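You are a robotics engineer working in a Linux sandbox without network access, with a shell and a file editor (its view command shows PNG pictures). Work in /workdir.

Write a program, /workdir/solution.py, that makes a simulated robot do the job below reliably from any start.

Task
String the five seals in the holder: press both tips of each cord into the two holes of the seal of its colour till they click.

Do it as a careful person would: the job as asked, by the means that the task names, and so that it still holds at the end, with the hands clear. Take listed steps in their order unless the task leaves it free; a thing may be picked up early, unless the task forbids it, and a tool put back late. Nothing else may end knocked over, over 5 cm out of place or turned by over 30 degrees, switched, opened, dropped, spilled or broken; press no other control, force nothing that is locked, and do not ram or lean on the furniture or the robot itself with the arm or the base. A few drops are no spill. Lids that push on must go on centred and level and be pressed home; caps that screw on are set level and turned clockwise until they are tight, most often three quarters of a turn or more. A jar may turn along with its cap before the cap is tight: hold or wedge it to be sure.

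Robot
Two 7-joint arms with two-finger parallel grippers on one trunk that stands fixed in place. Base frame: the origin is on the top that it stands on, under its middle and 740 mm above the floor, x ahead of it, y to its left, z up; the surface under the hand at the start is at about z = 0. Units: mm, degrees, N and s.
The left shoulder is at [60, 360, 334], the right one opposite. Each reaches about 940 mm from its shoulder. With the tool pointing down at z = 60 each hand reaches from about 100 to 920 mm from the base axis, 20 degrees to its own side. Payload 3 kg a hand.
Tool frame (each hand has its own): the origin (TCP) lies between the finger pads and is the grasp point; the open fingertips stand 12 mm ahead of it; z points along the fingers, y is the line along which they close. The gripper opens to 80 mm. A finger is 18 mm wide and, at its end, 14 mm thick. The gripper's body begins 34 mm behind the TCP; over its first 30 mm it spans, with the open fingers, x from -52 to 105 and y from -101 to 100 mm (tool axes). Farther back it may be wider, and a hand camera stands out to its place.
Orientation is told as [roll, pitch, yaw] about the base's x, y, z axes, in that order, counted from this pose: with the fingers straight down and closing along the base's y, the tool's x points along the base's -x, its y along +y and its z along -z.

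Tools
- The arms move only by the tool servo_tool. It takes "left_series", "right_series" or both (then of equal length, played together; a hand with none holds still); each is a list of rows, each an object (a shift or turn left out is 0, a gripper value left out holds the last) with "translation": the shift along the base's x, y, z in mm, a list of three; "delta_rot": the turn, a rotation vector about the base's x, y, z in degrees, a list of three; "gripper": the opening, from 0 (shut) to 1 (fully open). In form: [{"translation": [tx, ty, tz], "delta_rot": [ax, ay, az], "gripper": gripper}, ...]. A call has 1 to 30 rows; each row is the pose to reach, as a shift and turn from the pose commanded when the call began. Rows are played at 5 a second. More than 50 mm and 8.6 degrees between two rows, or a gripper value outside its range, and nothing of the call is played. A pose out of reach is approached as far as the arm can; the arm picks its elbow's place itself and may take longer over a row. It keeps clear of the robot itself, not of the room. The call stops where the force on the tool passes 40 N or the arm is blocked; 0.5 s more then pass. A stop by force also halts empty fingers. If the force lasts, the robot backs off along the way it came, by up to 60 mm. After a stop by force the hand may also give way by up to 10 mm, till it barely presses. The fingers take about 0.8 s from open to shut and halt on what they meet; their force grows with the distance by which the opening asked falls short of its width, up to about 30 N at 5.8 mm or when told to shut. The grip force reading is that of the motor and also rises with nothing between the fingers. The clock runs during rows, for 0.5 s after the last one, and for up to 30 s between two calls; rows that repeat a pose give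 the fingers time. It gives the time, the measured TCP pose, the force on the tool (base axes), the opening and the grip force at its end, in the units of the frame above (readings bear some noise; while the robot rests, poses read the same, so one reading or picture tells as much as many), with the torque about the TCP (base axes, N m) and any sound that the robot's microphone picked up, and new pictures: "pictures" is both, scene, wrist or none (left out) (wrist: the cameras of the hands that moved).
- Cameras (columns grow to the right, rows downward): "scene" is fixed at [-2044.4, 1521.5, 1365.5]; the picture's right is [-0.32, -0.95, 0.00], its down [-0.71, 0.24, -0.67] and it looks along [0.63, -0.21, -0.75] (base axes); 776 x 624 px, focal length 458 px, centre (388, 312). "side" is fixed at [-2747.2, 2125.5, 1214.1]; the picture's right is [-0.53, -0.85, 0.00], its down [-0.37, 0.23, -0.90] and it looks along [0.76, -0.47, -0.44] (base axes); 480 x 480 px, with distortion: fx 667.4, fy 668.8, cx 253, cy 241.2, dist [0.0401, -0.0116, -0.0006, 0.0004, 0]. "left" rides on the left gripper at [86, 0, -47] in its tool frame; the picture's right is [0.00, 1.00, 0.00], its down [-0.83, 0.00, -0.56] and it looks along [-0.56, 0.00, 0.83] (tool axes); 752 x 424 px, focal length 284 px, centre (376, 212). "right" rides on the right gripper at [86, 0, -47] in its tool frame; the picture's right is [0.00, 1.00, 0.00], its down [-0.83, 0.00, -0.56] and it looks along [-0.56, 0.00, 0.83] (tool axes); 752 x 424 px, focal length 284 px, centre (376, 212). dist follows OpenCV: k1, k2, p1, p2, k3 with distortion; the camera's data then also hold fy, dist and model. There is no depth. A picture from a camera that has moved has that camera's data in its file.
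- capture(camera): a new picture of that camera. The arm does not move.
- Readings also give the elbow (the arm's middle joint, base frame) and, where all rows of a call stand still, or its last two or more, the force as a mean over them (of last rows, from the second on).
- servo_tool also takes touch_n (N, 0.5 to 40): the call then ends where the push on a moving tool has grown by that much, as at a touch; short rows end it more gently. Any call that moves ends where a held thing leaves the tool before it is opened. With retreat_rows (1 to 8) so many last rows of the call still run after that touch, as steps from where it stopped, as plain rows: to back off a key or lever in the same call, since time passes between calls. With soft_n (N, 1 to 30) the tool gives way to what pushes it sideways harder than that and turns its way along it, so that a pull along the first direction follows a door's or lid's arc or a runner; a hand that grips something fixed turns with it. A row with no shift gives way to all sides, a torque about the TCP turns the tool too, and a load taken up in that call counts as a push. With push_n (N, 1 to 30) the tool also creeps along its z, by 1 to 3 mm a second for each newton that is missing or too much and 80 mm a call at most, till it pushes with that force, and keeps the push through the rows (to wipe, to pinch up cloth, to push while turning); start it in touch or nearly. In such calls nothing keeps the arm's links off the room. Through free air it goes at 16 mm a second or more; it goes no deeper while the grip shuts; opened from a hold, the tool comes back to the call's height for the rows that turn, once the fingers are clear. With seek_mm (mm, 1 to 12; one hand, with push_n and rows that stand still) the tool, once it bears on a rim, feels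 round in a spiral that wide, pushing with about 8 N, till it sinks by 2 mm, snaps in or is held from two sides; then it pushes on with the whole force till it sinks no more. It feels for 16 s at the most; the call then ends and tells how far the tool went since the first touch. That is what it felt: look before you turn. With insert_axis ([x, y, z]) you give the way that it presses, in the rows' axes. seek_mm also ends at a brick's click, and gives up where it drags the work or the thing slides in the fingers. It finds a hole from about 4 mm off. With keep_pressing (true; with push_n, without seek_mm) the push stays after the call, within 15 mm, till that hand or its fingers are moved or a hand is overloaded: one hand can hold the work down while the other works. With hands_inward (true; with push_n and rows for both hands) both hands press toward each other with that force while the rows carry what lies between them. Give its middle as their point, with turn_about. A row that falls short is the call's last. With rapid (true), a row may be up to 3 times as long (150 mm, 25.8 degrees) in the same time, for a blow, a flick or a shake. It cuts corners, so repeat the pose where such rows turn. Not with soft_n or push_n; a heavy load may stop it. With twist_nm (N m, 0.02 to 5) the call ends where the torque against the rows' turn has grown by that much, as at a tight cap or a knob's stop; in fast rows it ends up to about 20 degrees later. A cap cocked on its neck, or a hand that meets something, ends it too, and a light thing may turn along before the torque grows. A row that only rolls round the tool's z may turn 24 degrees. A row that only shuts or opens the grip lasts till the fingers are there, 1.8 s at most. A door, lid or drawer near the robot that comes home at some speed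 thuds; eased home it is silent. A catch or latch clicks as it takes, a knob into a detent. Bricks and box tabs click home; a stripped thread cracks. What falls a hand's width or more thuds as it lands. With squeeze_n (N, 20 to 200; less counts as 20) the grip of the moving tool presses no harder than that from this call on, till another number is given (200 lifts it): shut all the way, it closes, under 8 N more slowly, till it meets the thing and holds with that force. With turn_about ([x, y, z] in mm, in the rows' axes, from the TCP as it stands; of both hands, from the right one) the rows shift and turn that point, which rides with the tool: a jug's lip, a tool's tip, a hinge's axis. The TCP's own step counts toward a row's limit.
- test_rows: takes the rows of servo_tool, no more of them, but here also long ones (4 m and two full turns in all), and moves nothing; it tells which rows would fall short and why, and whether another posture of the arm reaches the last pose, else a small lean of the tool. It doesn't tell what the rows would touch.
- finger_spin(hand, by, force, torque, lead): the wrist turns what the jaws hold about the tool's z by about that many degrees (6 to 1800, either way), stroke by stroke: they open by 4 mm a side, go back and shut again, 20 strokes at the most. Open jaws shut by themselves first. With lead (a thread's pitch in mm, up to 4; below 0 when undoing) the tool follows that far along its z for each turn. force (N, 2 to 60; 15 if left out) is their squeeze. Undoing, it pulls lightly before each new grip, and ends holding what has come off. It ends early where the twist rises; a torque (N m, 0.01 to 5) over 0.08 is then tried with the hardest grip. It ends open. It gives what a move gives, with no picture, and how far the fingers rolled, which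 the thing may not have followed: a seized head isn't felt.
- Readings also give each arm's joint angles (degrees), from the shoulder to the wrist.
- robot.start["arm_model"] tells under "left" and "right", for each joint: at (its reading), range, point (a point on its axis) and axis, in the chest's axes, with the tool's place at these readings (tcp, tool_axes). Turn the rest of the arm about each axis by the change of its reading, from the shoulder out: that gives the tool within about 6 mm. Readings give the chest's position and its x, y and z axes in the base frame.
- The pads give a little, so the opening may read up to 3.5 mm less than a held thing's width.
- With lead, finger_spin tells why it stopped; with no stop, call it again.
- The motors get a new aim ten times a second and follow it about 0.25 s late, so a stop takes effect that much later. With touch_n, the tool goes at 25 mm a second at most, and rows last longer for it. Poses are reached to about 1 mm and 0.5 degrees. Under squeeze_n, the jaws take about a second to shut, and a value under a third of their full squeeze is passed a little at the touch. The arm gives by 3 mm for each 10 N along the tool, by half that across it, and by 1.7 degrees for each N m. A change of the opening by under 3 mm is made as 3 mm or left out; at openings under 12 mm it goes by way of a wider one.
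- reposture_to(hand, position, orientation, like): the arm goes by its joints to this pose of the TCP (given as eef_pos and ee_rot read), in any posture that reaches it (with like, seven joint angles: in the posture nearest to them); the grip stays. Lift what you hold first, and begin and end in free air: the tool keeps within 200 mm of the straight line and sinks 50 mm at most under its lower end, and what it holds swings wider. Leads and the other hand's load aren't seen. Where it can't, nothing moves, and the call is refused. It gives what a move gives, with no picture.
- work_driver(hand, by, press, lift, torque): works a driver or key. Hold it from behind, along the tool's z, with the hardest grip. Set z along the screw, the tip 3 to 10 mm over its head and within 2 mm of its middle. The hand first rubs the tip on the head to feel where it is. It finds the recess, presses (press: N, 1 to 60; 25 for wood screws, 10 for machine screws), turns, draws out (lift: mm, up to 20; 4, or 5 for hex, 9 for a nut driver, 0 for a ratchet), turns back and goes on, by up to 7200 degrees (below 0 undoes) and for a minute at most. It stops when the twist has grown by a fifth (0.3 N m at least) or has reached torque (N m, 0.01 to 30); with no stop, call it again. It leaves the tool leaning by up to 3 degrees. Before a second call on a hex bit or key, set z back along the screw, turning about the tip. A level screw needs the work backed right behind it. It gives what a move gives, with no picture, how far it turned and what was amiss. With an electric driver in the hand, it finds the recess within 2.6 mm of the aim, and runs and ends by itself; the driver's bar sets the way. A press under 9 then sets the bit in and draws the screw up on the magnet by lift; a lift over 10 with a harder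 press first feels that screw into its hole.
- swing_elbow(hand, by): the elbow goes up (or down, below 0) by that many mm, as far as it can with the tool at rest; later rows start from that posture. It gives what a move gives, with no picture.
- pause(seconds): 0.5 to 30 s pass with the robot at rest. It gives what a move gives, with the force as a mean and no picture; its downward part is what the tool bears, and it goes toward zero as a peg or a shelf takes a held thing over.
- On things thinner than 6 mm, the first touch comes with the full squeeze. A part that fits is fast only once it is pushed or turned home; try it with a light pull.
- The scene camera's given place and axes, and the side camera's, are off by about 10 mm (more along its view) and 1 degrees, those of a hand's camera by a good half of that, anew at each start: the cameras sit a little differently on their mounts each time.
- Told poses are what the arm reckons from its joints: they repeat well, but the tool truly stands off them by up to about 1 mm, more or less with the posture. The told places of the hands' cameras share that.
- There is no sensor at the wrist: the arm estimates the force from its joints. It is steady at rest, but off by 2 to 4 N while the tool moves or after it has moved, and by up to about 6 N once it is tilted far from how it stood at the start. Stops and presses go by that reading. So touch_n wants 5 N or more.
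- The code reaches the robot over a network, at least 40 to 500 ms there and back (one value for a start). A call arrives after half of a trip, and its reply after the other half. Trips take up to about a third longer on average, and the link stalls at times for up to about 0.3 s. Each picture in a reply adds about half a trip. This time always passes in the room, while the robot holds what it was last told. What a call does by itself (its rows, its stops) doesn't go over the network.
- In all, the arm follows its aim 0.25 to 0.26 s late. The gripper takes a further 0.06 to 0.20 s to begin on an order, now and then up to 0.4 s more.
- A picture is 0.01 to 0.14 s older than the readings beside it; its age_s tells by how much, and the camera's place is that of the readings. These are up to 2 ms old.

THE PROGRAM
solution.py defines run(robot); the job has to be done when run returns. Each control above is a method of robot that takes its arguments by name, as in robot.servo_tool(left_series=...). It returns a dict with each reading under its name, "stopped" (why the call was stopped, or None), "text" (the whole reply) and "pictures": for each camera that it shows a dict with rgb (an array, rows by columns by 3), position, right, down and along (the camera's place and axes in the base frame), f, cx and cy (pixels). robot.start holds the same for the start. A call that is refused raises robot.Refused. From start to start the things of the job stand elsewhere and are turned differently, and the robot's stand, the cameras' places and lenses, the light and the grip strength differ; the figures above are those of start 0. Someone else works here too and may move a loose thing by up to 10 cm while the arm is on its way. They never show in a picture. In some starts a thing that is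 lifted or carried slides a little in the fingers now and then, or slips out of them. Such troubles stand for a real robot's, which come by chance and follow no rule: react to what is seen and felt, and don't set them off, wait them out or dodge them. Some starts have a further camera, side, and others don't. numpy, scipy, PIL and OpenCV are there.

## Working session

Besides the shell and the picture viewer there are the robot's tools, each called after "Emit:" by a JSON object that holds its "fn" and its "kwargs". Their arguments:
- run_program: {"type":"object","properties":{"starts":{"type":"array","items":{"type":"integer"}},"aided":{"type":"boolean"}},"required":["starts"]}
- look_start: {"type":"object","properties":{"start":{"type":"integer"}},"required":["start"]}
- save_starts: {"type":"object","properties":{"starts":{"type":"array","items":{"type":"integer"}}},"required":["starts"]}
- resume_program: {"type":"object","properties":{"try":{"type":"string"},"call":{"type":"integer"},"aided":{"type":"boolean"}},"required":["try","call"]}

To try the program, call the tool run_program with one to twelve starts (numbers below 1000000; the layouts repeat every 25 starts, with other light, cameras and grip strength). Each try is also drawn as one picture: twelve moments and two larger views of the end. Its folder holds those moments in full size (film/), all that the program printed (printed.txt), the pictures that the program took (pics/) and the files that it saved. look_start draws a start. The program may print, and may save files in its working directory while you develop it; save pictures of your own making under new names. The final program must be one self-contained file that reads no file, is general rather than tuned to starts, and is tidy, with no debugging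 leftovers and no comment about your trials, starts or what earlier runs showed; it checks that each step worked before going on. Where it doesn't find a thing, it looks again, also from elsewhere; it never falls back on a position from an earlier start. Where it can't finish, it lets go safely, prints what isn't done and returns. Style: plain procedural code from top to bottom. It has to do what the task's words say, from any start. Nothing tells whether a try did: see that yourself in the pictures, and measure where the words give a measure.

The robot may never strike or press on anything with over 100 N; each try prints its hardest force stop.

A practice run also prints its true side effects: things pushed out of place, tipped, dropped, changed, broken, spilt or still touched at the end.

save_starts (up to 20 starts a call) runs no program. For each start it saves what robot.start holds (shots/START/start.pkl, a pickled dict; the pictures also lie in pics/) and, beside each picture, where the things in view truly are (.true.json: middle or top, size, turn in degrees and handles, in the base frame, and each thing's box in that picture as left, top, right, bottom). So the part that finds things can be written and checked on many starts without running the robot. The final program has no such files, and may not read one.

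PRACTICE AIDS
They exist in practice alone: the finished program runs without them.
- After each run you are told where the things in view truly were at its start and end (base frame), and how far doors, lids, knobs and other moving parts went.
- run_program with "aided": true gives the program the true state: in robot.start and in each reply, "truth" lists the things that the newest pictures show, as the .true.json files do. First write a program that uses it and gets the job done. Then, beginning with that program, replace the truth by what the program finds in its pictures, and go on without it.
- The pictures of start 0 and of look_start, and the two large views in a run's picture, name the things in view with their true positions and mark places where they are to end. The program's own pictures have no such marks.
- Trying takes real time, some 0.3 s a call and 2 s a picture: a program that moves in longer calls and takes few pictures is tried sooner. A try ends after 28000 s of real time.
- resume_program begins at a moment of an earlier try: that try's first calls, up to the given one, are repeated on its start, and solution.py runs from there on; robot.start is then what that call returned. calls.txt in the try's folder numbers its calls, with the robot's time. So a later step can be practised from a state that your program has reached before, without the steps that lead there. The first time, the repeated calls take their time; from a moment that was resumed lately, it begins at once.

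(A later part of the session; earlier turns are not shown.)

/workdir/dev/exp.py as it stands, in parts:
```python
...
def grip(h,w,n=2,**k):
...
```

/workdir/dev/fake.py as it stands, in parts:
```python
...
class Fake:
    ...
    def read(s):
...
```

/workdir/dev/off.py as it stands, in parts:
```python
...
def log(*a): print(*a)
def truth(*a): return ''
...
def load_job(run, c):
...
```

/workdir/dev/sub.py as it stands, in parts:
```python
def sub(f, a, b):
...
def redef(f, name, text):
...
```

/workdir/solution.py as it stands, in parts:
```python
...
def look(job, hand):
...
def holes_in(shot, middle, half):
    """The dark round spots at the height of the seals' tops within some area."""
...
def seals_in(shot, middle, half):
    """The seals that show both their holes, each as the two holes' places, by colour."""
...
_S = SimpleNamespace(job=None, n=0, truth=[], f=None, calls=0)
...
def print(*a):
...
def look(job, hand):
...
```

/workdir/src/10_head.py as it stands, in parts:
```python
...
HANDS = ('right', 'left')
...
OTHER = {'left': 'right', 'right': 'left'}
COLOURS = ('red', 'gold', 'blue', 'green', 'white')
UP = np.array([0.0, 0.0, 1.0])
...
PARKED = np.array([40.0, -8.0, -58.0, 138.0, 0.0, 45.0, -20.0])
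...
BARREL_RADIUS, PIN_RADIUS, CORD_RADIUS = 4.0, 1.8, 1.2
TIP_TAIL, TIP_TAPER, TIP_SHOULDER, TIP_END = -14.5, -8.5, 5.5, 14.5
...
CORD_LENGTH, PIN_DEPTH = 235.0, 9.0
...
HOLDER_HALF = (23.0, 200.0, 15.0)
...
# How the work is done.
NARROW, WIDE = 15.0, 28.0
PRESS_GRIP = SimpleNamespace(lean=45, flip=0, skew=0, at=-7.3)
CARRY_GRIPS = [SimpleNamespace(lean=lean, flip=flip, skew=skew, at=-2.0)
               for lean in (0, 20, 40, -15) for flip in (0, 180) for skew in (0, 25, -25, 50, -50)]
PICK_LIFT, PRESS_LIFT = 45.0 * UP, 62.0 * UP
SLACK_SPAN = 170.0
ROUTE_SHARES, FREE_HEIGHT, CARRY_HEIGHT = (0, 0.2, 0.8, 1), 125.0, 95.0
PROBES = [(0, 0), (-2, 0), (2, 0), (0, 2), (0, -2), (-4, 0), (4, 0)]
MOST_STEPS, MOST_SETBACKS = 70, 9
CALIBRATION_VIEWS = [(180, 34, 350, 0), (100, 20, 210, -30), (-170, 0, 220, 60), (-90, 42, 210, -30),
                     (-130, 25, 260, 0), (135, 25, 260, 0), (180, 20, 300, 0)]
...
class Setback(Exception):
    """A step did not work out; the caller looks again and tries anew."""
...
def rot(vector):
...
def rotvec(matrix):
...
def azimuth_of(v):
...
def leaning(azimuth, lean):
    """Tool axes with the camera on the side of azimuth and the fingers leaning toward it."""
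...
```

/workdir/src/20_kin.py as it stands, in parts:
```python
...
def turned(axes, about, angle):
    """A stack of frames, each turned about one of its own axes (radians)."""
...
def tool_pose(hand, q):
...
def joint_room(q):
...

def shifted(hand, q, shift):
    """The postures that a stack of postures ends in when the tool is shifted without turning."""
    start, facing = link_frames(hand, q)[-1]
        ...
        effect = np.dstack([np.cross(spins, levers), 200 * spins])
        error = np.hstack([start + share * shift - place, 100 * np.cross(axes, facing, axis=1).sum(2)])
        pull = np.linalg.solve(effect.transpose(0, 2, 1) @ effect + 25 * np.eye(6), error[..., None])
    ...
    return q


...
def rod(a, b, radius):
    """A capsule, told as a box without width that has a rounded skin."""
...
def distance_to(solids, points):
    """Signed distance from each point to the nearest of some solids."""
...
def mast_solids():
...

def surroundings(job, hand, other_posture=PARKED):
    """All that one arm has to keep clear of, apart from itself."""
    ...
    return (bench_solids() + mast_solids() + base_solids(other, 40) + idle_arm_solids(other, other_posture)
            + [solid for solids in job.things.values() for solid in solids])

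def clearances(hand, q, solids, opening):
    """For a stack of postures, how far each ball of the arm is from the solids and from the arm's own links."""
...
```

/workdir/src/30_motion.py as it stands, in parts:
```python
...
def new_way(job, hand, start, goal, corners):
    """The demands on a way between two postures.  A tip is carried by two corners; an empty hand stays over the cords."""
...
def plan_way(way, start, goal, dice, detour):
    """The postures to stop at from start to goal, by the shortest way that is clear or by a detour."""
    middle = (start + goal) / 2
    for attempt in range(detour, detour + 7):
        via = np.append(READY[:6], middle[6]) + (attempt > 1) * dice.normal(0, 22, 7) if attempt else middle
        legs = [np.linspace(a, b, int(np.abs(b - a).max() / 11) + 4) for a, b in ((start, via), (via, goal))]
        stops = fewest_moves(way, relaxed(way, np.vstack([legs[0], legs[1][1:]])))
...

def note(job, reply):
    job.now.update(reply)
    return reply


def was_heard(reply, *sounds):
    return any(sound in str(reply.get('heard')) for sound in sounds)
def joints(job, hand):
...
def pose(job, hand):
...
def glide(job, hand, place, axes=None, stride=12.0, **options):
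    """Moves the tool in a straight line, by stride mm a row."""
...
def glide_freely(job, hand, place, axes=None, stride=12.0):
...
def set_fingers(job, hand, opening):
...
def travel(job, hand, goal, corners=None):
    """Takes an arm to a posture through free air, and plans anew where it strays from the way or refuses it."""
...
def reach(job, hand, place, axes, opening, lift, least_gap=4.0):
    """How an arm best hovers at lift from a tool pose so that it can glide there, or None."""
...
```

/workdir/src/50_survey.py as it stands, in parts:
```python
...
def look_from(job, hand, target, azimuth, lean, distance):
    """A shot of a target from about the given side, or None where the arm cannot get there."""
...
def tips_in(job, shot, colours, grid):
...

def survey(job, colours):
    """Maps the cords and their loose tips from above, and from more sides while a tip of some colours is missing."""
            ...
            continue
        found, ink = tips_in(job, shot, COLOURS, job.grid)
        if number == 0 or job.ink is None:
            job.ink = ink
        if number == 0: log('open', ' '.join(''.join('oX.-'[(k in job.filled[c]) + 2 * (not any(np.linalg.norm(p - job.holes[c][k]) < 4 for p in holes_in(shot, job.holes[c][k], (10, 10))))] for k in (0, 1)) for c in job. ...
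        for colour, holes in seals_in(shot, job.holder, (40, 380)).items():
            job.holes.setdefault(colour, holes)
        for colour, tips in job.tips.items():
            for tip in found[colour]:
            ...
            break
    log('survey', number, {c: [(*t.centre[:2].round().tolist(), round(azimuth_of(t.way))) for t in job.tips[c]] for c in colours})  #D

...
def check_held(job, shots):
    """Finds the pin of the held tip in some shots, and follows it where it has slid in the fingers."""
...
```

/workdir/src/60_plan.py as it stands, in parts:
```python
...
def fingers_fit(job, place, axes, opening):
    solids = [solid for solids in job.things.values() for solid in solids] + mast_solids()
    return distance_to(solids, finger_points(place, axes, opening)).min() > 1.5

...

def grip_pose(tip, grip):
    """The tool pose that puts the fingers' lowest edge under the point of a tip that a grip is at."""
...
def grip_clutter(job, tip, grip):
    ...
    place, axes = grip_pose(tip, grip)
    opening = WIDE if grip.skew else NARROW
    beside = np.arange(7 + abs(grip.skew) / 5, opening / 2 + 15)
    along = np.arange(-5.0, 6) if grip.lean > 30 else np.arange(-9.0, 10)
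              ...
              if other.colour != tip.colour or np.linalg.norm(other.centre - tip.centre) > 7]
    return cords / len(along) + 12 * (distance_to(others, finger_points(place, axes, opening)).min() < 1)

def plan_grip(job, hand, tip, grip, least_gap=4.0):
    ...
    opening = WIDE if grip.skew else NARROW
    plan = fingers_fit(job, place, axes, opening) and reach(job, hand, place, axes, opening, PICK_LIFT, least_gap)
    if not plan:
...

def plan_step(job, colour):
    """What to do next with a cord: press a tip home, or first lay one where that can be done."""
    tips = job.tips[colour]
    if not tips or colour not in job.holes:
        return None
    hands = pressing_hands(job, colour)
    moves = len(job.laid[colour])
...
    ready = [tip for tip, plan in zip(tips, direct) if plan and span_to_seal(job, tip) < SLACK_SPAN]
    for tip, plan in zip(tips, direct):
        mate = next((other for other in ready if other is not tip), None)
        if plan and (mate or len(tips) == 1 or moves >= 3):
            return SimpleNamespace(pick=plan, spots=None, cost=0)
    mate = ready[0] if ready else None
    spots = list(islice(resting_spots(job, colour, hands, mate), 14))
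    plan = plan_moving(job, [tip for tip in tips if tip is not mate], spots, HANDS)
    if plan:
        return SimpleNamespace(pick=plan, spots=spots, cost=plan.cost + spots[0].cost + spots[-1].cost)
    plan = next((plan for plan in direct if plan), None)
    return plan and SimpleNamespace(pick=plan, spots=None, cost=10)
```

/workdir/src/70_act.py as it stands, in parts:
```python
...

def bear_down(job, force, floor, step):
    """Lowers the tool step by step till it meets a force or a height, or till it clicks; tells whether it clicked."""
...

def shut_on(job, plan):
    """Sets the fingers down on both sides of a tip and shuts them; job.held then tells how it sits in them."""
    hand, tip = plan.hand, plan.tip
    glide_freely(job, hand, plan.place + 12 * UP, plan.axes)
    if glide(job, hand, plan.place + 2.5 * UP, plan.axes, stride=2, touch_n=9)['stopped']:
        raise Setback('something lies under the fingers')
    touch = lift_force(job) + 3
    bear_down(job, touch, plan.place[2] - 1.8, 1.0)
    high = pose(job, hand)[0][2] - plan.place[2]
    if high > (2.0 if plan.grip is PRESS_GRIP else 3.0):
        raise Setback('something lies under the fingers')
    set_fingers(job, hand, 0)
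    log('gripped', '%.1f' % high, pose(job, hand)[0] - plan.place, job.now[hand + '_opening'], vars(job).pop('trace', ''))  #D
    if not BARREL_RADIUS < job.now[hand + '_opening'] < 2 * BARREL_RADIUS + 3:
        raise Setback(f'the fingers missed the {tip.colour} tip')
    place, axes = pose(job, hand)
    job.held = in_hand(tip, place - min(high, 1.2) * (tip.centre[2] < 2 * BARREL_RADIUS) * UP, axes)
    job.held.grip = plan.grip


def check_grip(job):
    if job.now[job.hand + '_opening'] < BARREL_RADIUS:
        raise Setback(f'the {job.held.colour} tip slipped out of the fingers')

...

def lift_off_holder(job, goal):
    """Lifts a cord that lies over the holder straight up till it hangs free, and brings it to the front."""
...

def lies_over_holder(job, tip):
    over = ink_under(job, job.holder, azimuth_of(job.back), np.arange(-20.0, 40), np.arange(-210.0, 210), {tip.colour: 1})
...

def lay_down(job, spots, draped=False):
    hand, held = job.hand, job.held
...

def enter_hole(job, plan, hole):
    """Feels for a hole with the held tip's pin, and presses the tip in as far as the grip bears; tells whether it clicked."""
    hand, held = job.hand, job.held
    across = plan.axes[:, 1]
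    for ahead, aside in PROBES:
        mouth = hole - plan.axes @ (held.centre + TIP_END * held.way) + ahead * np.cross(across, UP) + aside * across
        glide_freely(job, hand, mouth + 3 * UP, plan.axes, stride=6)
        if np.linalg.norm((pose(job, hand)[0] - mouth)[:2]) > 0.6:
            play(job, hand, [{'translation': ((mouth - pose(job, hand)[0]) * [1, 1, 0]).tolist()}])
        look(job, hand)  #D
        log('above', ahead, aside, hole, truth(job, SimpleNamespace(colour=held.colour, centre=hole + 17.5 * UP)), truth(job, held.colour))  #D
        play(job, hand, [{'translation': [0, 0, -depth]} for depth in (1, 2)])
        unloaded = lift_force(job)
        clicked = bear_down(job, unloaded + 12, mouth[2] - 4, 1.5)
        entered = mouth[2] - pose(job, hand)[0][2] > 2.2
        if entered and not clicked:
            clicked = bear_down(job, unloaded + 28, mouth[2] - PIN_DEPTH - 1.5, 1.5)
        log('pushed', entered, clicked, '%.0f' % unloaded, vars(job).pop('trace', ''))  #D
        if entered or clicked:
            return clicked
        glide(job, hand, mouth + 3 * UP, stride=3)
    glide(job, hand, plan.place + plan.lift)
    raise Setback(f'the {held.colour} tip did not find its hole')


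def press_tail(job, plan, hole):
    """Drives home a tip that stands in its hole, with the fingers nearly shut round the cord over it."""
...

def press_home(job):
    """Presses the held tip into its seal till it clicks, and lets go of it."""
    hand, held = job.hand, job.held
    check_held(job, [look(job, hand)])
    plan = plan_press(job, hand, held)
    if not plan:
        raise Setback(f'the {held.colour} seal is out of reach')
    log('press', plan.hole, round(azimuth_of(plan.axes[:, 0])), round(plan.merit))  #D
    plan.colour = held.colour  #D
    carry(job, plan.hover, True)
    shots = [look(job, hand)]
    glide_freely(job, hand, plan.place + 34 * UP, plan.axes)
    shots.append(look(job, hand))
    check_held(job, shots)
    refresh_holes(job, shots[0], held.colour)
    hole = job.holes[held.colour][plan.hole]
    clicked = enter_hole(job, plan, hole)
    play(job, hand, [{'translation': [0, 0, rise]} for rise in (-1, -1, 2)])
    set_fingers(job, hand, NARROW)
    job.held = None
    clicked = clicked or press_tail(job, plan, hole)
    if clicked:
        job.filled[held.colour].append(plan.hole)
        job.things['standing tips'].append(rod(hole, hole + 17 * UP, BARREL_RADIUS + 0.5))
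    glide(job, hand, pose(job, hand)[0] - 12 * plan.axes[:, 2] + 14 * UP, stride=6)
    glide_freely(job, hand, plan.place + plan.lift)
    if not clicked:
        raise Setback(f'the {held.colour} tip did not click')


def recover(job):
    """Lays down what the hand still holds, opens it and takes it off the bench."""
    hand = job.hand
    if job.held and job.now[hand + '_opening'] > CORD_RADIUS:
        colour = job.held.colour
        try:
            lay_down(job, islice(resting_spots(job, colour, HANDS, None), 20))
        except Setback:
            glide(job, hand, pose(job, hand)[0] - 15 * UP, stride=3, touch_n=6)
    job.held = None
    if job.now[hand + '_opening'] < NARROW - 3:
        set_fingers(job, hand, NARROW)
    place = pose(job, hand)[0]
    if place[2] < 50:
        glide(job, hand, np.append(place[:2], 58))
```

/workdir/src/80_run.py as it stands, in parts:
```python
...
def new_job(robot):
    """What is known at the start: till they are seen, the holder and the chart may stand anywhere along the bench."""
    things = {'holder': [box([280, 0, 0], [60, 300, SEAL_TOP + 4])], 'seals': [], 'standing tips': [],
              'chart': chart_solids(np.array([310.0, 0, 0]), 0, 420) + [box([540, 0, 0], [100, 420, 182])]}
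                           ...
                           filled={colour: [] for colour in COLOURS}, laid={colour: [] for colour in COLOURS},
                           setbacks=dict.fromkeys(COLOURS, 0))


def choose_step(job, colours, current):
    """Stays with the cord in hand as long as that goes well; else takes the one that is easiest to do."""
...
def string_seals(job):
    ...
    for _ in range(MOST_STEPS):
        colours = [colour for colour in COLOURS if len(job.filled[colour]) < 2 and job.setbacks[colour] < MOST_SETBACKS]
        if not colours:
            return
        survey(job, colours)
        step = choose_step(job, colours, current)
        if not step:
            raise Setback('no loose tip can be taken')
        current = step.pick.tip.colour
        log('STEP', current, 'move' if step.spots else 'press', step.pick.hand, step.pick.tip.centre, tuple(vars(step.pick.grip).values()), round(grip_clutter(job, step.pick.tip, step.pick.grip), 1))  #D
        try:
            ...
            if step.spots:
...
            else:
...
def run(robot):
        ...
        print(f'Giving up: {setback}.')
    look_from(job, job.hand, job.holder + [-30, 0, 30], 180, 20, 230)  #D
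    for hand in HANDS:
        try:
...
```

```bash
cd /workdir && for s in 109 110 114 103; do echo == $s $(grep -E "HEARD s" runs/014_start$s/log.txt | awk '{print $2}'); done; grep -B3 -A2 -h "STOPPED" runs/014_start1{14,03}/log.txt | cut -c1-170; grep -h -E "gripped" runs/014_start114/log.txt | cut -c1-150; grep -h -E "above" runs/014_start1*/log.txt | sed -E 's/.*above 0 0 //; s/yaw.*tilt//' | cut -c1-100;  grep -h " open " runs/014_start1{14,03}/log.txt | cut -d' ' -f4- | tr '\n' '|' | sed 's/open//g'
```

```text
== 109 c464 c522
== 110 c148 c470
== 114 c175 c256 c376 c424
== 103 c146 c216 c291 c458
 103 c65 survey 0 {'red': [(174.0, -143.0, -90), (132.0, 90.0, 180)], 'gold': [(199.0, 164.0, -30), (180.0, 130.0, -30)], 'blue': [(110.0, -233.0, 0), (188.0, -133.0, -50
 103 c65 STEP red move right [ 174. -143.    4.] (20, 0, -50, -2.0) 0.4
 118 c75 fit [ 173.9 -141.6    2.5] -91 -3 T-me [ 0.1 -1.4  1.5] yaw 178.0 tilt 90
 124 c80 STOPPED servo_tool stopped in row 1 (right hand): the force on the tool passed its limit at 40 N (the reading
 126 c81 gripped 0.1 [ 0.3 -0.2  0.3] 6.6  3.3:-1 2.2:-1 1.9:-0
 128 c82 lay [105.7 129.8   4. ] -180 1.3 False
--
 104 c70 fit [158.1  31.    4. ] -10 1 T-me [-0.1 -0.  -0. ] yaw -101.0 tilt 90
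 110 c75 gripped 1.6 [0.7 1.3 1.8] 6.6  3.9:3 3.4:7
 112 c76 lay [ 131.9 -210.2    4. ] -155 1.9 False
 125 c84 STOPPED servo_tool stopped in row 6 (right hand): the force on the tool changed by as much as was asked; the 
 137 c91 open oo oo oo oo oo
 137 c91 survey 0 {'red': [(194.0, -72.0, -10), (202.0, -35.0, -10)], 'gold': [(117.0, 206.0, -30), (99.0, 172.0, -30)], 'blue': [(140.0, -171.0, 10), (134.0, -133.0, 10)
  80 c51 gripped -0.1 [-0.4  0.3 -0.1] 6.6  3.1:1 2.2:-0 1.7:1 1.7:5
 126 c81 gripped 0.1 [ 0.3 -0.2  0.3] 6.6  3.3:-1 2.2:-1 1.9:-0
 167 c111 gripped -0.0 [ 0.2  0.4 -0. ] 6.6  3.5:0 2.1:-0 1.8:1 1.8:3 1.8:6
 203 c136 gripped -0.1 [ 0.3 -0.3 -0.1] 6.7  3.0:-0 2.2:-1 1.7:1 1.7:6
 311 c231 gripped 0.1 [0.3 0.4 0.1] 6.6  3.9:-1 3.1:-1 2.2:-0 1.9:2
 370 c277 gripped 0.2 [ 0.6 -0.8  0.2] 6.6  3.0:-1 2.1:-0 2.0:2
 413 c306 gripped 0.9 [ 0.4 -0.9  0.9] 6.6  4.0:-2 3.5:0 3.3:1 2.7:7
 454 c335 gripped -0.0 [ 0.1  0.6 -0. ] 6.6  3.5:-1 2.6:-1 1.8:-0 1.8:3
 529 c398 gripped -0.1 [ 0.5  0.7 -0.3] 6.7  3.9:-1 2.7:-1 1.8:-1 1.7:4
 592 c445 gripped 0.2 [-0.1 -0.5  0.3] 6.6  2.8:-1 2.1:0 2.0:2
 635 c472 gripped -0.0 [ 0.7  0.4 -0. ] 6.6  3.2:-2 2.2:-2 1.8:-1 1.8:1
[ 270.9 -140.8   54.1] T-me [ 0.1 -0.2  0.4]  1 [[271.0, -130.0, 31.0]]
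[ 270.6 -120.    54.1] T-me [ 0.4 -0.  -0.6]  1 [[271.0, -130.0, 31.0]]
[271.  121.   54.1] T-me [ 0.  -1.  -1.6]  1 [[271.0, 110.0, 31.0]]
[271.  121.   54.1] T-me [0.  1.  5.4]  5 [[270.0, 110.0, 31.0]]
[270.5 -60.9  54.1] T-me [ 0.5 -0.1 -0.6]  0 [[271.0, -50.0, 31.0]]
[270.4 -39.7  54.1] T-me [ 0.6 -0.3 -0.6]  0 [[271.0, -50.0, 31.0]]
[270.8 120.5  53.9] T-me [ 0.2  0.5 -1.4]  0 [[271.0, 110.0, 31.0]]
[270.8 120.5  53.9] T-me [0.2 0.5 0.6]  1 [[168.0, 12.0, 7.0]]
[270.5 200.6  53.9] T-me [ 0.5  0.4 -0.4]  1 [[271.0, 190.0, 31.0]]
[270.6 179.6  53.9] T-me [ 0.4 -0.6  0.6]  0 [[271.0, 190.0, 31.0]]
[ 271.5 -119.7   53.9] T-me [-0.5  0.7  0.6]  1 [[271.0, -130.0, 31.0]]
[ 271.5 -119.7   53.9] T-me [0.5 0.7 3.6]  2 [[270.0, -130.0, 31.0]]
[271.3 -39.5  53.9] T-me [-0.3  0.5 -0.4]  2 [[271.0, -50.0, 31.0]]
[270.8 100.6  54. ] T-me [0.2 0.4 0.5]  1 [[271.0, 90.0, 31.0]]
[270.8  79.6  54. ] T-me [-0.8  0.4  0.5]  1 [[271.0, 90.0, 31.0]]
[ 271.1 -160.5   54. ] T-me [-1.1 -0.5 -0.5]  1 [[271.0, -150.0, 31.0]]
[ 271.  -139.5   54. ] T-me [-0.   0.5 -0.5]  0 [[271.0, -150.0, 31.0]]
c37  oo oo oo oo oo| oo oo oo oo oo| oo oo oo oo oo| oo oo oo oo oo| o- oo oo oo oo| -- oo oo oo oo| -- oo oo oo oo| -- oo oo oo oo| -- oo oo -o oo| -- oo oo -- oo| -- oo oo -- oo|c34  oo oo oo oo oo|c61  oo oo oo oo oo| oo oo oo oo oo| oo oo oo oo -o| oo oo oo oo --| oo oo oo oo --| oo o. oo oo --| oo o. oo oo --| oo o. oo oo --| oo o. oo oo --| oo o. oo -o --|
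```

```bash
cd /workdir && python3 dev/pic.py 014_start103 4 1.35 240,150,510,400 116 122 134 150 203 209 509 531
```

```text
(no output)
```

View /tmp/v.png

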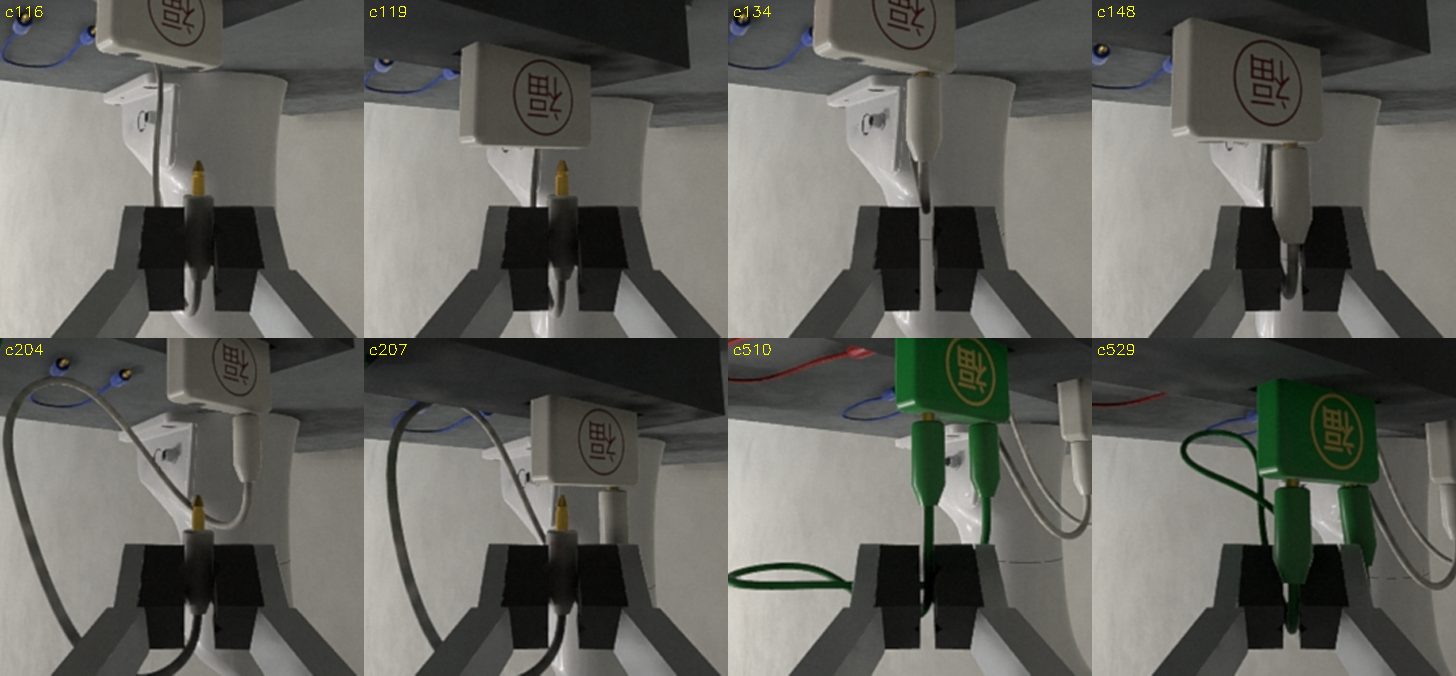

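```bash
cd /workdir && python3 - <<'E'
exec(open('dev/sub.py').read())
A, M, S, P, R, K, H = ['src/' + f for f in ('70_act.py', '30_motion.py', '50_survey.py', '60_plan.py', '80_run.py', '20_kin.py', '10_head.py')]
sub(K, '''def shifted(hand, q, shift):
    """The postures that a stack of postures ends in when the tool is shifted without turning."""''', '''def shifted(hand, q, shift, turn=np.zeros(3)):
    """The postures that a stack of postures ends in when the tool is shifted and turned."""''')
sub(K, "np.cross(axes, facing, axis=1)", "np.cross(axes, rot(share * turn) @ facing, axis=1)")
redef(M, 'note', '''
def note(job, reply):
    job.now.update(reply)
    job.clicked |= any(sound in str(reply.get('heard')) for sound in ('snap', 'click'))
    return reply
''')
redef(M, 'was_heard', '')
sub(M, "int(np.abs(b - a).max() / 11) + 4)", "max(int(np.abs(b - a).max() / 11) + 4, least))")
sub(M, "    middle = (start + goal) / 2\n", "    middle = (start + goal) / 2\n    least = int(np.linalg.norm(np.diff(way.route, axis=0), axis=1).sum() / 50)\n")
redef(A, 'bear_down', '''
def bear_down(job, force, floor, step=1.5):
    """Lowers the tool step by step till it meets a force or a height, or till a click is heard."""
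    for _ in range(25):
        if job.clicked or lift_force(job) > force or pose(job, job.hand)[0][2] < floor:
            break
        reply = play(job, job.hand, [{'translation': [0, 0, -step]}])
        job.trace = getattr(job, 'trace', '') + ' %.1f:%.0f' % (pose(job, job.hand)[0][2] - floor, lift_force(job))  #D
        if reply['stopped']:
            break
''')
redef(A, 'shut_on', '''
def shut_on(job, plan):
    """Sets the fingers down on both sides of a tip and shuts them; job.held then tells how it sits in them."""
    hand, tip = plan.hand, plan.tip
    glide_freely(job, hand, plan.place + 12 * UP, plan.axes)
    glide(job, hand, plan.place + (2.5 if plan.grip is PRESS_GRIP else 0.8) * UP, plan.axes, stride=2, touch_n=8)
    if plan.grip is PRESS_GRIP:
        job.clicked = False
        bear_down(job, lift_force(job) + 3, plan.place[2] - 1.8, 1.0)
    high = pose(job, hand)[0][2] - plan.place[2]
    if high > (2.0 if plan.grip is PRESS_GRIP else 3.5):
        log('high', high, vars(job).pop('trace', ''))  #D
        raise Setback('something lies under the fingers')
    set_fingers(job, hand, 0)
    log('gripped', '%.1f' % high, pose(job, hand)[0] - plan.place, job.now[hand + '_opening'], vars(job).pop('trace', ''))  #D
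    if not is_rough(plan.grip) and not BARREL_RADIUS < job.now[hand + '_opening'] < 2 * BARREL_RADIUS + 3:
        raise Setback(f'the fingers missed the {tip.colour} tip')
    place, axes = pose(job, hand)
    felt_bench = plan.grip is PRESS_GRIP and tip.centre[2] < 2 * BARREL_RADIUS
    job.held = in_hand(tip, place - felt_bench * min(high, 1.2) * UP, axes)
    job.held.grip = plan.grip
''')
sub(A, "    if job.now[job.hand + '_opening'] < BARREL_RADIUS:\n", "    if job.now[job.hand + '_opening'] < BARREL_RADIUS and not is_rough(job.held.grip):\n")
redef(A, 'carry', '''
def corners_by_seal(job):
    """A way on which the wrist turns before the seal, where the cord is slack and hangs clear of the bench."""
    ahead = 65 if job.filled[job.held.colour] else 90
    return np.tile(job.holes[job.held.colour].mean(0) - ahead * job.back + 85 * UP, (2, 1))


def corners_aloft(job, start, end, height):
    """A way on which the whole cord is lifted off what it lies on, and comes down slantwise where there is room."""
    others = {colour: 1 for colour in COLOURS if colour != job.held.colour}

    def crowding(place):
        cords = ink_under(job, place, 0, np.arange(-40.0, 41), np.arange(-40.0, 41), others)
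        return cords + 0.5 * np.linalg.norm(place - start) + 10 * max(abs(place[1]) - 190, 0)

    middle = end + ((job.holder - end) @ job.back - 135) * job.back
    landing = min((middle + side * 125 * job.along for side in (1, -1)), key=crowding)
    return np.array([start, landing]) * [1, 1, 0] + height * UP


def carry(job, goal, corners):
    travel(job, job.hand, goal, corners)
    check_grip(job)
''')
redef(A, 'lift_off_holder', '')
redef(A, 'lies_over_holder', '')
redef(A, 'lay_down', '''
def lay_down(job, spots, mate=None, draped=False):
    """Lays the held tip on the first of some spots that it can reach, without pulling at the cord's other end."""
    hand, held = job.hand, job.held
    plan = next((way for way in (plan_laying(job, hand, held, held.grip, spot) for spot in spots) if way), None)
    if not plan:
        raise Setback(f'there is no place to lay the {held.colour} tip')
    log('lay', plan.spot.centre, round(azimuth_of(plan.spot.way)), round(plan.spot.cost, 1), draped)  #D
    job.laid[held.colour].append(plan.spot.centre)
    start, end = pose(job, hand)[0], plan.place + plan.lift
    corners = (start + np.outer(ROUTE_SHARES[1:3], end - start)) * [1, 1, 0] + CARRY_HEIGHT * UP
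    if job.filled[held.colour]:
        if draped or np.abs(plan.hover - joints(job, hand)).max() > 60:
            corners = corners_by_seal(job)
        if draped:
            corners[0] = (start + 2 * job.holes[held.colour].mean(0)) / 3
            corners[:, 2] = 215
    elif draped or (not mate and np.linalg.norm(end - start) > 120):
        corners = corners_aloft(job, start, end, CORD_LENGTH + (120 if draped else 35))
    carry(job, plan.hover, corners)
    glide_freely(job, hand, plan.place + (0.5 if is_rough(held.grip) else 0.2) * plan.lift, plan.axes)
    glide(job, hand, plan.place, stride=2, touch_n=7)
    set_fingers(job, hand, max(NARROW, job.now[hand + '_opening'] + 8))
    job.held = None
    glide(job, hand, pose(job, hand)[0] + 14 * UP)
    glide_freely(job, hand, end)
''')
redef(A, 'enter_hole', '''
def enter_hole(job, plan, hole):
    """Feels for a hole with the held tip's pin, and presses the tip in till it clicks or the grip gives."""
    hand, held = job.hand, job.held
    across = plan.axes[:, 1]
    job.clicked = False
    for ahead, aside in PROBES:
        mouth = hole - plan.axes @ (held.centre + TIP_END * held.way) + ahead * np.cross(across, UP) + aside * across
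        glide_freely(job, hand, mouth + 3 * UP, plan.axes, stride=6)
        look(job, hand)  #D
        log('above', ahead, aside, hole, truth(job, SimpleNamespace(colour=held.colour, centre=hole + 17.5 * UP)), truth(job, held.colour))  #D
        unloaded = min(lift_force(job), 4)
        play(job, hand, [{'translation': (mouth + UP - pose(job, hand)[0]).tolist()}])
        bear_down(job, unloaded + 12, mouth[2] - 4)
        log('probe', '%.0f' % unloaded, vars(job).pop('trace', ''))  #D
        if job.clicked or mouth[2] - pose(job, hand)[0][2] > 2.0:
            bear_down(job, unloaded + 28, mouth[2] - PIN_DEPTH - 1.5)
            play(job, hand, [{'translation': [0, 0, rise]} for rise in (-1, -1, 2)])
            log('pushed', job.clicked, vars(job).pop('trace', ''))  #D
            return
        glide(job, hand, mouth + 3 * UP, stride=3)
    glide(job, hand, plan.place + plan.lift)
    raise Setback(f'the {held.colour} tip did not find its hole')
''')
redef(A, 'press_tail', '''
def press_tail(job, hole):
    """Drives home a tip that stands in its hole: the fingers, set upright and nearly shut round the cord, bear on it."""
    hand = job.hand
    here, facing = pose(job, hand)
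    tail = hole + (TIP_SHOULDER - TIP_TAIL) * UP
    for lean, swing in ((0, 0), (0, 15), (0, -15), (-10, 0), (-10, 20), (-10, -20), (-20, 0), (-30, 0), (-45, 0)):
        axes = leaning(azimuth_of(facing[:, 0]) + swing, lean)
        home = tail - axes @ [min(-lean / 6, 7.5), 0, 12]
        shift, turn = home + 9 * UP - here, rotvec(axes @ facing.T)
        q = np.vstack([shifted(hand, joints(job, hand)[None], share * shift, share * turn) for share in (0.5, 1)])
        if joint_room(q).min() > 4 and clearances(hand, q, surroundings(job, hand), NARROW)[:, :-4].min() > 5:
            break
    glide(job, hand, home + 9 * UP, axes)
    home = tail - pose(job, hand)[1] @ [min(-lean / 6, 7.5), 0, 12]
    glide_freely(job, hand, home + 7 * UP)
    set_fingers(job, hand, 2 * CORD_RADIUS + 1)
    look(job, hand)  #D
    log('tail', lean, swing, joints(job, hand) - q[-1], truth(job, SimpleNamespace(colour=job.colour, centre=hole + 5.5 * UP)), job.now[hand + '_opening'])  #D
    bear_down(job, min(lift_force(job), 4) + 29, home[2] - 8)
    look(job, hand)  #D
    log('tailed', job.clicked, vars(job).pop('trace', ''), truth(job, SimpleNamespace(colour=job.colour, centre=hole + 5.5 * UP)), job.now[hand + '_opening'])  #D
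    play(job, hand, [{'translation': [0, 0, 3]}])
    set_fingers(job, hand, NARROW)
''')
redef(A, 'press_home', '''
def press_home(job):
    """Presses the held tip into its seal till it clicks, and lets go of it."""
    hand, held = job.hand, job.held
    check_held(job, [look(job, hand)])
    plan = plan_press(job, hand, held)
    if not plan:
        raise Setback(f'the {held.colour} seal is out of reach')
    log('press', plan.hole, round(azimuth_of(plan.axes[:, 0])), round(plan.merit))  #D
    job.colour = held.colour  #D
    carry(job, plan.hover, corners_by_seal(job))
    shots = [look(job, hand)]
    glide_freely(job, hand, plan.place + 34 * UP, plan.axes)
    shots.append(look(job, hand))
    check_held(job, shots)
    refresh_holes(job, shots[0], held.colour)
    hole = job.holes[held.colour][plan.hole]
    enter_hole(job, plan, hole)
    set_fingers(job, hand, NARROW)
    job.held = None
    job.filled[held.colour].append(plan.hole)
    job.unheard.add((held.colour, plan.hole))
    for _ in range(2):
        if not job.clicked:
            press_tail(job, hole)
    if job.clicked:
        job.unheard.remove((held.colour, plan.hole))
    place, axes = pose(job, hand)
    glide(job, hand, place - 12 * axes[:, 2] + 14 * UP, stride=6)
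    glide_freely(job, hand, plan.place + plan.lift)
''')
redef(A, 'recover', '''
def recover(job):
    """Lays down what the hand still holds, opens it and takes it off the bench."""
    hand = job.hand
    if job.held and job.now[hand + '_opening'] > CORD_RADIUS:
        try:
            lay_down(job, islice(resting_spots(job, job.held.colour, HANDS, None), 20))
        except Setback:
            glide(job, hand, pose(job, hand)[0] - 15 * UP, stride=3, touch_n=6)
    job.held = None
    set_fingers(job, hand, max(NARROW, job.now[hand + '_opening'] + 4))
    place = pose(job, hand)[0]
    if place[2] < 50:
        glide(job, hand, np.append(place[:2], 58))
    set_fingers(job, hand, NARROW)
''')
# standing tips follow job.filled
sub(K, '''            + [solid for solids in job.things.values() for solid in solids])''', '''            + job_solids(job))''')
sub(K, '''def surroundings(job''', '''def job_solids(job):
    """The holder, the seals, the chart and the tips that stand in the seals."""
    standing = [holes[k] for colour, holes in job.holes.items() for k in job.filled[colour]]
    return sum(job.things.values(), []) + [rod(hole, hole + 17 * UP, BARREL_RADIUS + 0.5) for hole in standing]


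def surroundings(job''')
sub(P, "    solids = [solid for solids in job.things.values() for solid in solids] + mast_solids()\n    return distance_to(solids,", "    return distance_to(job_solids(job) + mast_solids(),")
sub(R, " 'standing tips': [],", "")
sub(R, "setbacks=dict.fromkeys(COLOURS, 0))", "setbacks=dict.fromkeys(COLOURS, 0), clicked=False, unheard=set())")
# grips
sub(H, "NARROW, WIDE = 15.0, 28.0\nPRESS_GRIP = SimpleNamespace(lean=45, flip=0, skew=0, at=-7.3)", "NARROW = 15.0\nPRESS_GRIP = SimpleNamespace(lean=45, flip=0, skew=0, at=-7.3, opening=NARROW)")
sub(H, '''skew=skew, at=-2.0)
               for lean in (0, 20, 40, -15) for flip in (0, 180) for skew in (0, 25, -25, 50, -50)]''', '''skew=skew, at=-2.0, opening=NARROW + 0.3 * abs(skew))
               for lean in (0, 20, 40, -15) for flip in (0, 180) for skew in (0, 25, -25, 50, -50, 70, -70, 89)]''')
s = open(P).read().replace("    opening = WIDE if grip.skew else NARROW\n", "")
s = s.replace("abs(grip.skew) / 5, opening / 2", "abs(grip.skew) / 5, grip.opening / 2").replace("others, finger_points(place, axes, opening)", "others, finger_points(place, axes, grip.opening)")
s = s.replace("fingers_fit(job, place, axes, opening) and reach(job, hand, place, axes, opening,", "fingers_fit(job, place, axes, grip.opening) and reach(job, hand, place, axes, grip.opening,")
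open(P, 'w').write(s)
sub(P, "def grip_pose(tip", '''def is_rough(grip):
    """Whether a grip takes a tip so nearly end to end that there is no telling how it will sit."""
    return abs(grip.skew) > 60


def grip_pose(tip''')
sub(P, "def plan_step(job", '''def lies_over_holder(job, colour):
    """Whether a cord reaches over the holder, other than to its own seal."""
    behind = any((tip.centre - job.holder) @ job.back > -HOLDER_HALF[0] for tip in job.tips[colour])
    over = ink_under(job, job.holder, azimuth_of(job.back), np.arange(-18.0, 40), np.arange(-195.0, 195), {colour: 1})
    return behind or (not job.filled[colour] and over > 80)


def plan_step(job''')
redef(P, 'plan_step', '''
def plan_step(job, colour):
    """What to do next with a cord: press a tip home, or first lay one where that can be done."""
    tips = job.tips[colour]
    if not tips or colour not in job.holes:
        return None
    hands = pressing_hands(job, colour)
    moves = len(job.laid[colour])
    draped = lies_over_holder(job, colour)
    missing = 2 - len(tips) - len(job.filled[colour])
    direct = [plan_stringing(job, tip, hands, 1 + 0.7 * max(moves - 2, 0)) for tip in tips]
    ready = [tip for tip, plan in zip(tips, direct) if plan and span_to_seal(job, tip) < SLACK_SPAN]
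    for tip, plan in zip(tips, direct):
        if plan and (any(other is not tip for other in ready) or job.filled[colour] or moves >= 3 - 2 * missing):
            return SimpleNamespace(pick=plan, spots=None, cost=15 * missing)
    mate = ready[0] if ready and len(tips) == 2 else None
    spots = list(islice(resting_spots(job, colour, hands, mate), 14))
    plan = plan_moving(job, [tip for tip in tips if tip is not mate], spots, HANDS)
    if plan:
        cost = plan.cost + spots[0].cost + spots[-1].cost + 15 * missing - 50 * draped
        return SimpleNamespace(pick=plan, spots=spots, mate=mate, draped=draped, cost=cost)
    plan = next((plan for plan in direct if plan), None)
    return plan and SimpleNamespace(pick=plan, spots=None, cost=15)
''')
sub(R, "lay_down(job, step.spots, not job.filled[current] and lies_over_holder(job, step.pick.tip))", "lay_down(job, step.spots, step.mate, step.draped)")
sub(S, '''        for colour, holes in seals_in(shot, job.holder, (40, 380)).items():
            job.holes.setdefault(colour, holes)
''', '')
sub(S, "        found, ink = tips_in(job, shot, COLOURS, job.grid)\n", "        if number == 0:\n            check_seals(job, shot)\n        found, ink = tips_in(job, shot, COLOURS, job.grid)\n")
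sub(S, "def survey(job", '''def check_seals(job, shot):
    """Adds the seals that were hidden so far, and takes back the tips whose holes are seen to be open."""
    for colour, holes in seals_in(shot, job.holder, (40, 380)).items():
        job.holes.setdefault(colour, holes)
    spots = holes_in(shot, job.holder, (40, 380))
    for colour, holes in job.holes.items():
        for k in list(job.filled[colour]):
            if any(np.linalg.norm(spot - holes[k]) < 3.5 for spot in spots):
                print(f'Trying again: a {colour} tip is not in its hole.')
                job.filled[colour].remove(k)
                job.unheard.discard((colour, k))
                job.setbacks[colour] += 1


def survey(job''')
sub(S, "    log('survey', number, {c: [(*t.centre[:2].round().tolist(), round(azimuth_of(t.way))) for t in job.tips[c]] for c in colours})  #D", "    log('survey', number, ' '.join(c[:2] + ''.join('(%d,%d,%d)' % (*t.centre[:2], azimuth_of(t.way)) for t in job.tips[c]) for c in colours))  #D")
sub(R, '''        colours = [colour for colour in COLOURS if len(job.filled[colour]) < 2 and job.setbacks[colour] < MOST_SETBACKS]
        if not colours:
            return
        survey(job, colours)
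        step = choose_step(job, colours, current)
''', '''        survey(job, [current] if current in open_colours(job) else open_colours(job))
        if not open_colours(job):
            return
        step = choose_step(job, open_colours(job), current)
''')
sub(R, "def choose_step(", '''def open_colours(job):
    return [colour for colour in COLOURS if len(job.filled[colour]) < 2 and job.setbacks[colour] < MOST_SETBACKS]


def choose_step(''')
sub(R, "    look_from(job, job.hand, job.holder + [-30, 0, 30], 180, 20, 230)  #D\n", "")
sub(R, "tuple(vars(step.pick.grip).values())", "tuple(vars(step.pick.grip).values())[:3]")
sub(H, "MOST_STEPS, MOST_SETBACKS = 70, 9", "MOST_STEPS, MOST_SETBACKS = 70, 9\nMOST_STEPS = 34  #D")
E
cat > dev/exp2.py <<'E'

_S.presses = 0
_bear, _play = bear_down, play
def bear_down(job, force, floor, step=1.5):
    if step == 1.5 and job.held and force > 22:
        _S.presses += 1
        if _S.presses in (1, 4): return
    return _bear(job, force, floor, step)
def play(job, hand, rows, **o):
    if len(rows) == 3 and rows[2].get('translation') == [0, 0, 2] and not job.clicked: rows = rows[2:]
    return _play(job, hand, rows, **o)
E
dev/build.sh dev/exp2.py
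cat > dev/names.py <<'E'
import ast, builtins, sys, symtable
src = open('/workdir/solution.py').read()
top = symtable.symtable(src, 's', 'exec')
defined = {s.get_name() for s in top.get_symbols() if s.is_assigned() or s.is_imported() or s.is_namespace()}
used = set(s.get_name() for s in top.get_symbols() if s.is_referenced())
def walk(t):
    for s in t.get_symbols():
        if s.is_global() and s.is_referenced():
            used.add(s.get_name())
            if s.get_name() not in defined and not hasattr(builtins, s.get_name()): print('UNDEFINED', t.get_name(), s.get_name())
        if t is not top and s.is_local() and not s.is_referenced() and s.get_name() not in '_.0' and not any(s.get_name() in c.get_identifiers() for c in t.get_children()): print('unused local', t.get_name(), s.get_name())
    for c in t.get_children(): walk(c)
walk(top)
print('unused', sorted(defined - used - {'run'}))
E
python3 dev/names.py; cat > /tmp/a.py <<'E'
exec(open('/workdir/dev/off.py').read())
job = load_job('014_start114', 470); job.things.pop('standing tips'); job.unheard=set()
for col in ('gold', 'blue', 'white'):
    s = plan_step(job, col); print(col, s and (s.pick.hand, s.pick.tip.centre, s.pick.grip, round(s.cost), lies_over_holder(job, col)))
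job.tips['blue'] = [t for t in job.tips['blue'] if t.centre[0] > 225]
s = plan_step(job, 'blue'); p = s.pick; print(p.hand, p.tip, p.grip, p.hover)
job.held = in_hand(p.tip, p.place, p.axes); job.now[OTHER[p.hand] + '_joint angles'] = PARKED
l = next(w for w in (plan_laying(job, p.hand, job.held, p.grip, sp) for sp in s.spots) if w)
c = corners_aloft(job, p.place + p.lift, l.place + l.lift, 270); print(c, l.place)
for q in plan_way(new_way(job, p.hand, p.hover, l.hover, c), p.hover, l.hover, job.dice, 0): print('  ', q.round(), tool_pose(p.hand, q)[0].round())
E
python3 /tmp/a.py
```

```text
1543 solution.py
unused local arm_balls finger
unused local idle_arm_solids frames
unused local plan_way least
unused local in_sight side
unused local holes_in soft
unused local seals_in across
unused local seals_in s
unused local misfit holes
unused local outline_gap centre
unused local outline_gap ring
unused local slide_in points
unused local finger_points opening
unused local finger_points outline
unused local plan_moving hands
unused local press_tail shift
unused local press_tail turn
unused local open_colours job
unused local truth job
unused local _R __init__
unused local _R __getattr__
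unused ['_time', 'rays_of', 'wrapped']
gold ('right', array([180., 130.,   4.]), namespace(lean=-15, flip=180, skew=0, at=-2.0, opening=15.0), 7, False)
blue ('right', array([ 136.6, -139.8,    4. ]), namespace(lean=45, flip=0, skew=0, at=-7.3, opening=15.0), 15, False)
white ('right', array([192., -78.,   4.]), namespace(lean=20, flip=0, skew=0, at=-2.0, opening=15.0), 5, False)Traceback (most recent call last):
  File "/tmp/a.py", line 6, in <module>
    s = plan_step(job, 'blue'); p = s.pick; print(p.hand, p.tip, p.grip, p.hover)
                                    ^^^^^^
AttributeError: 'NoneType' object has no attribute 'pick'
```

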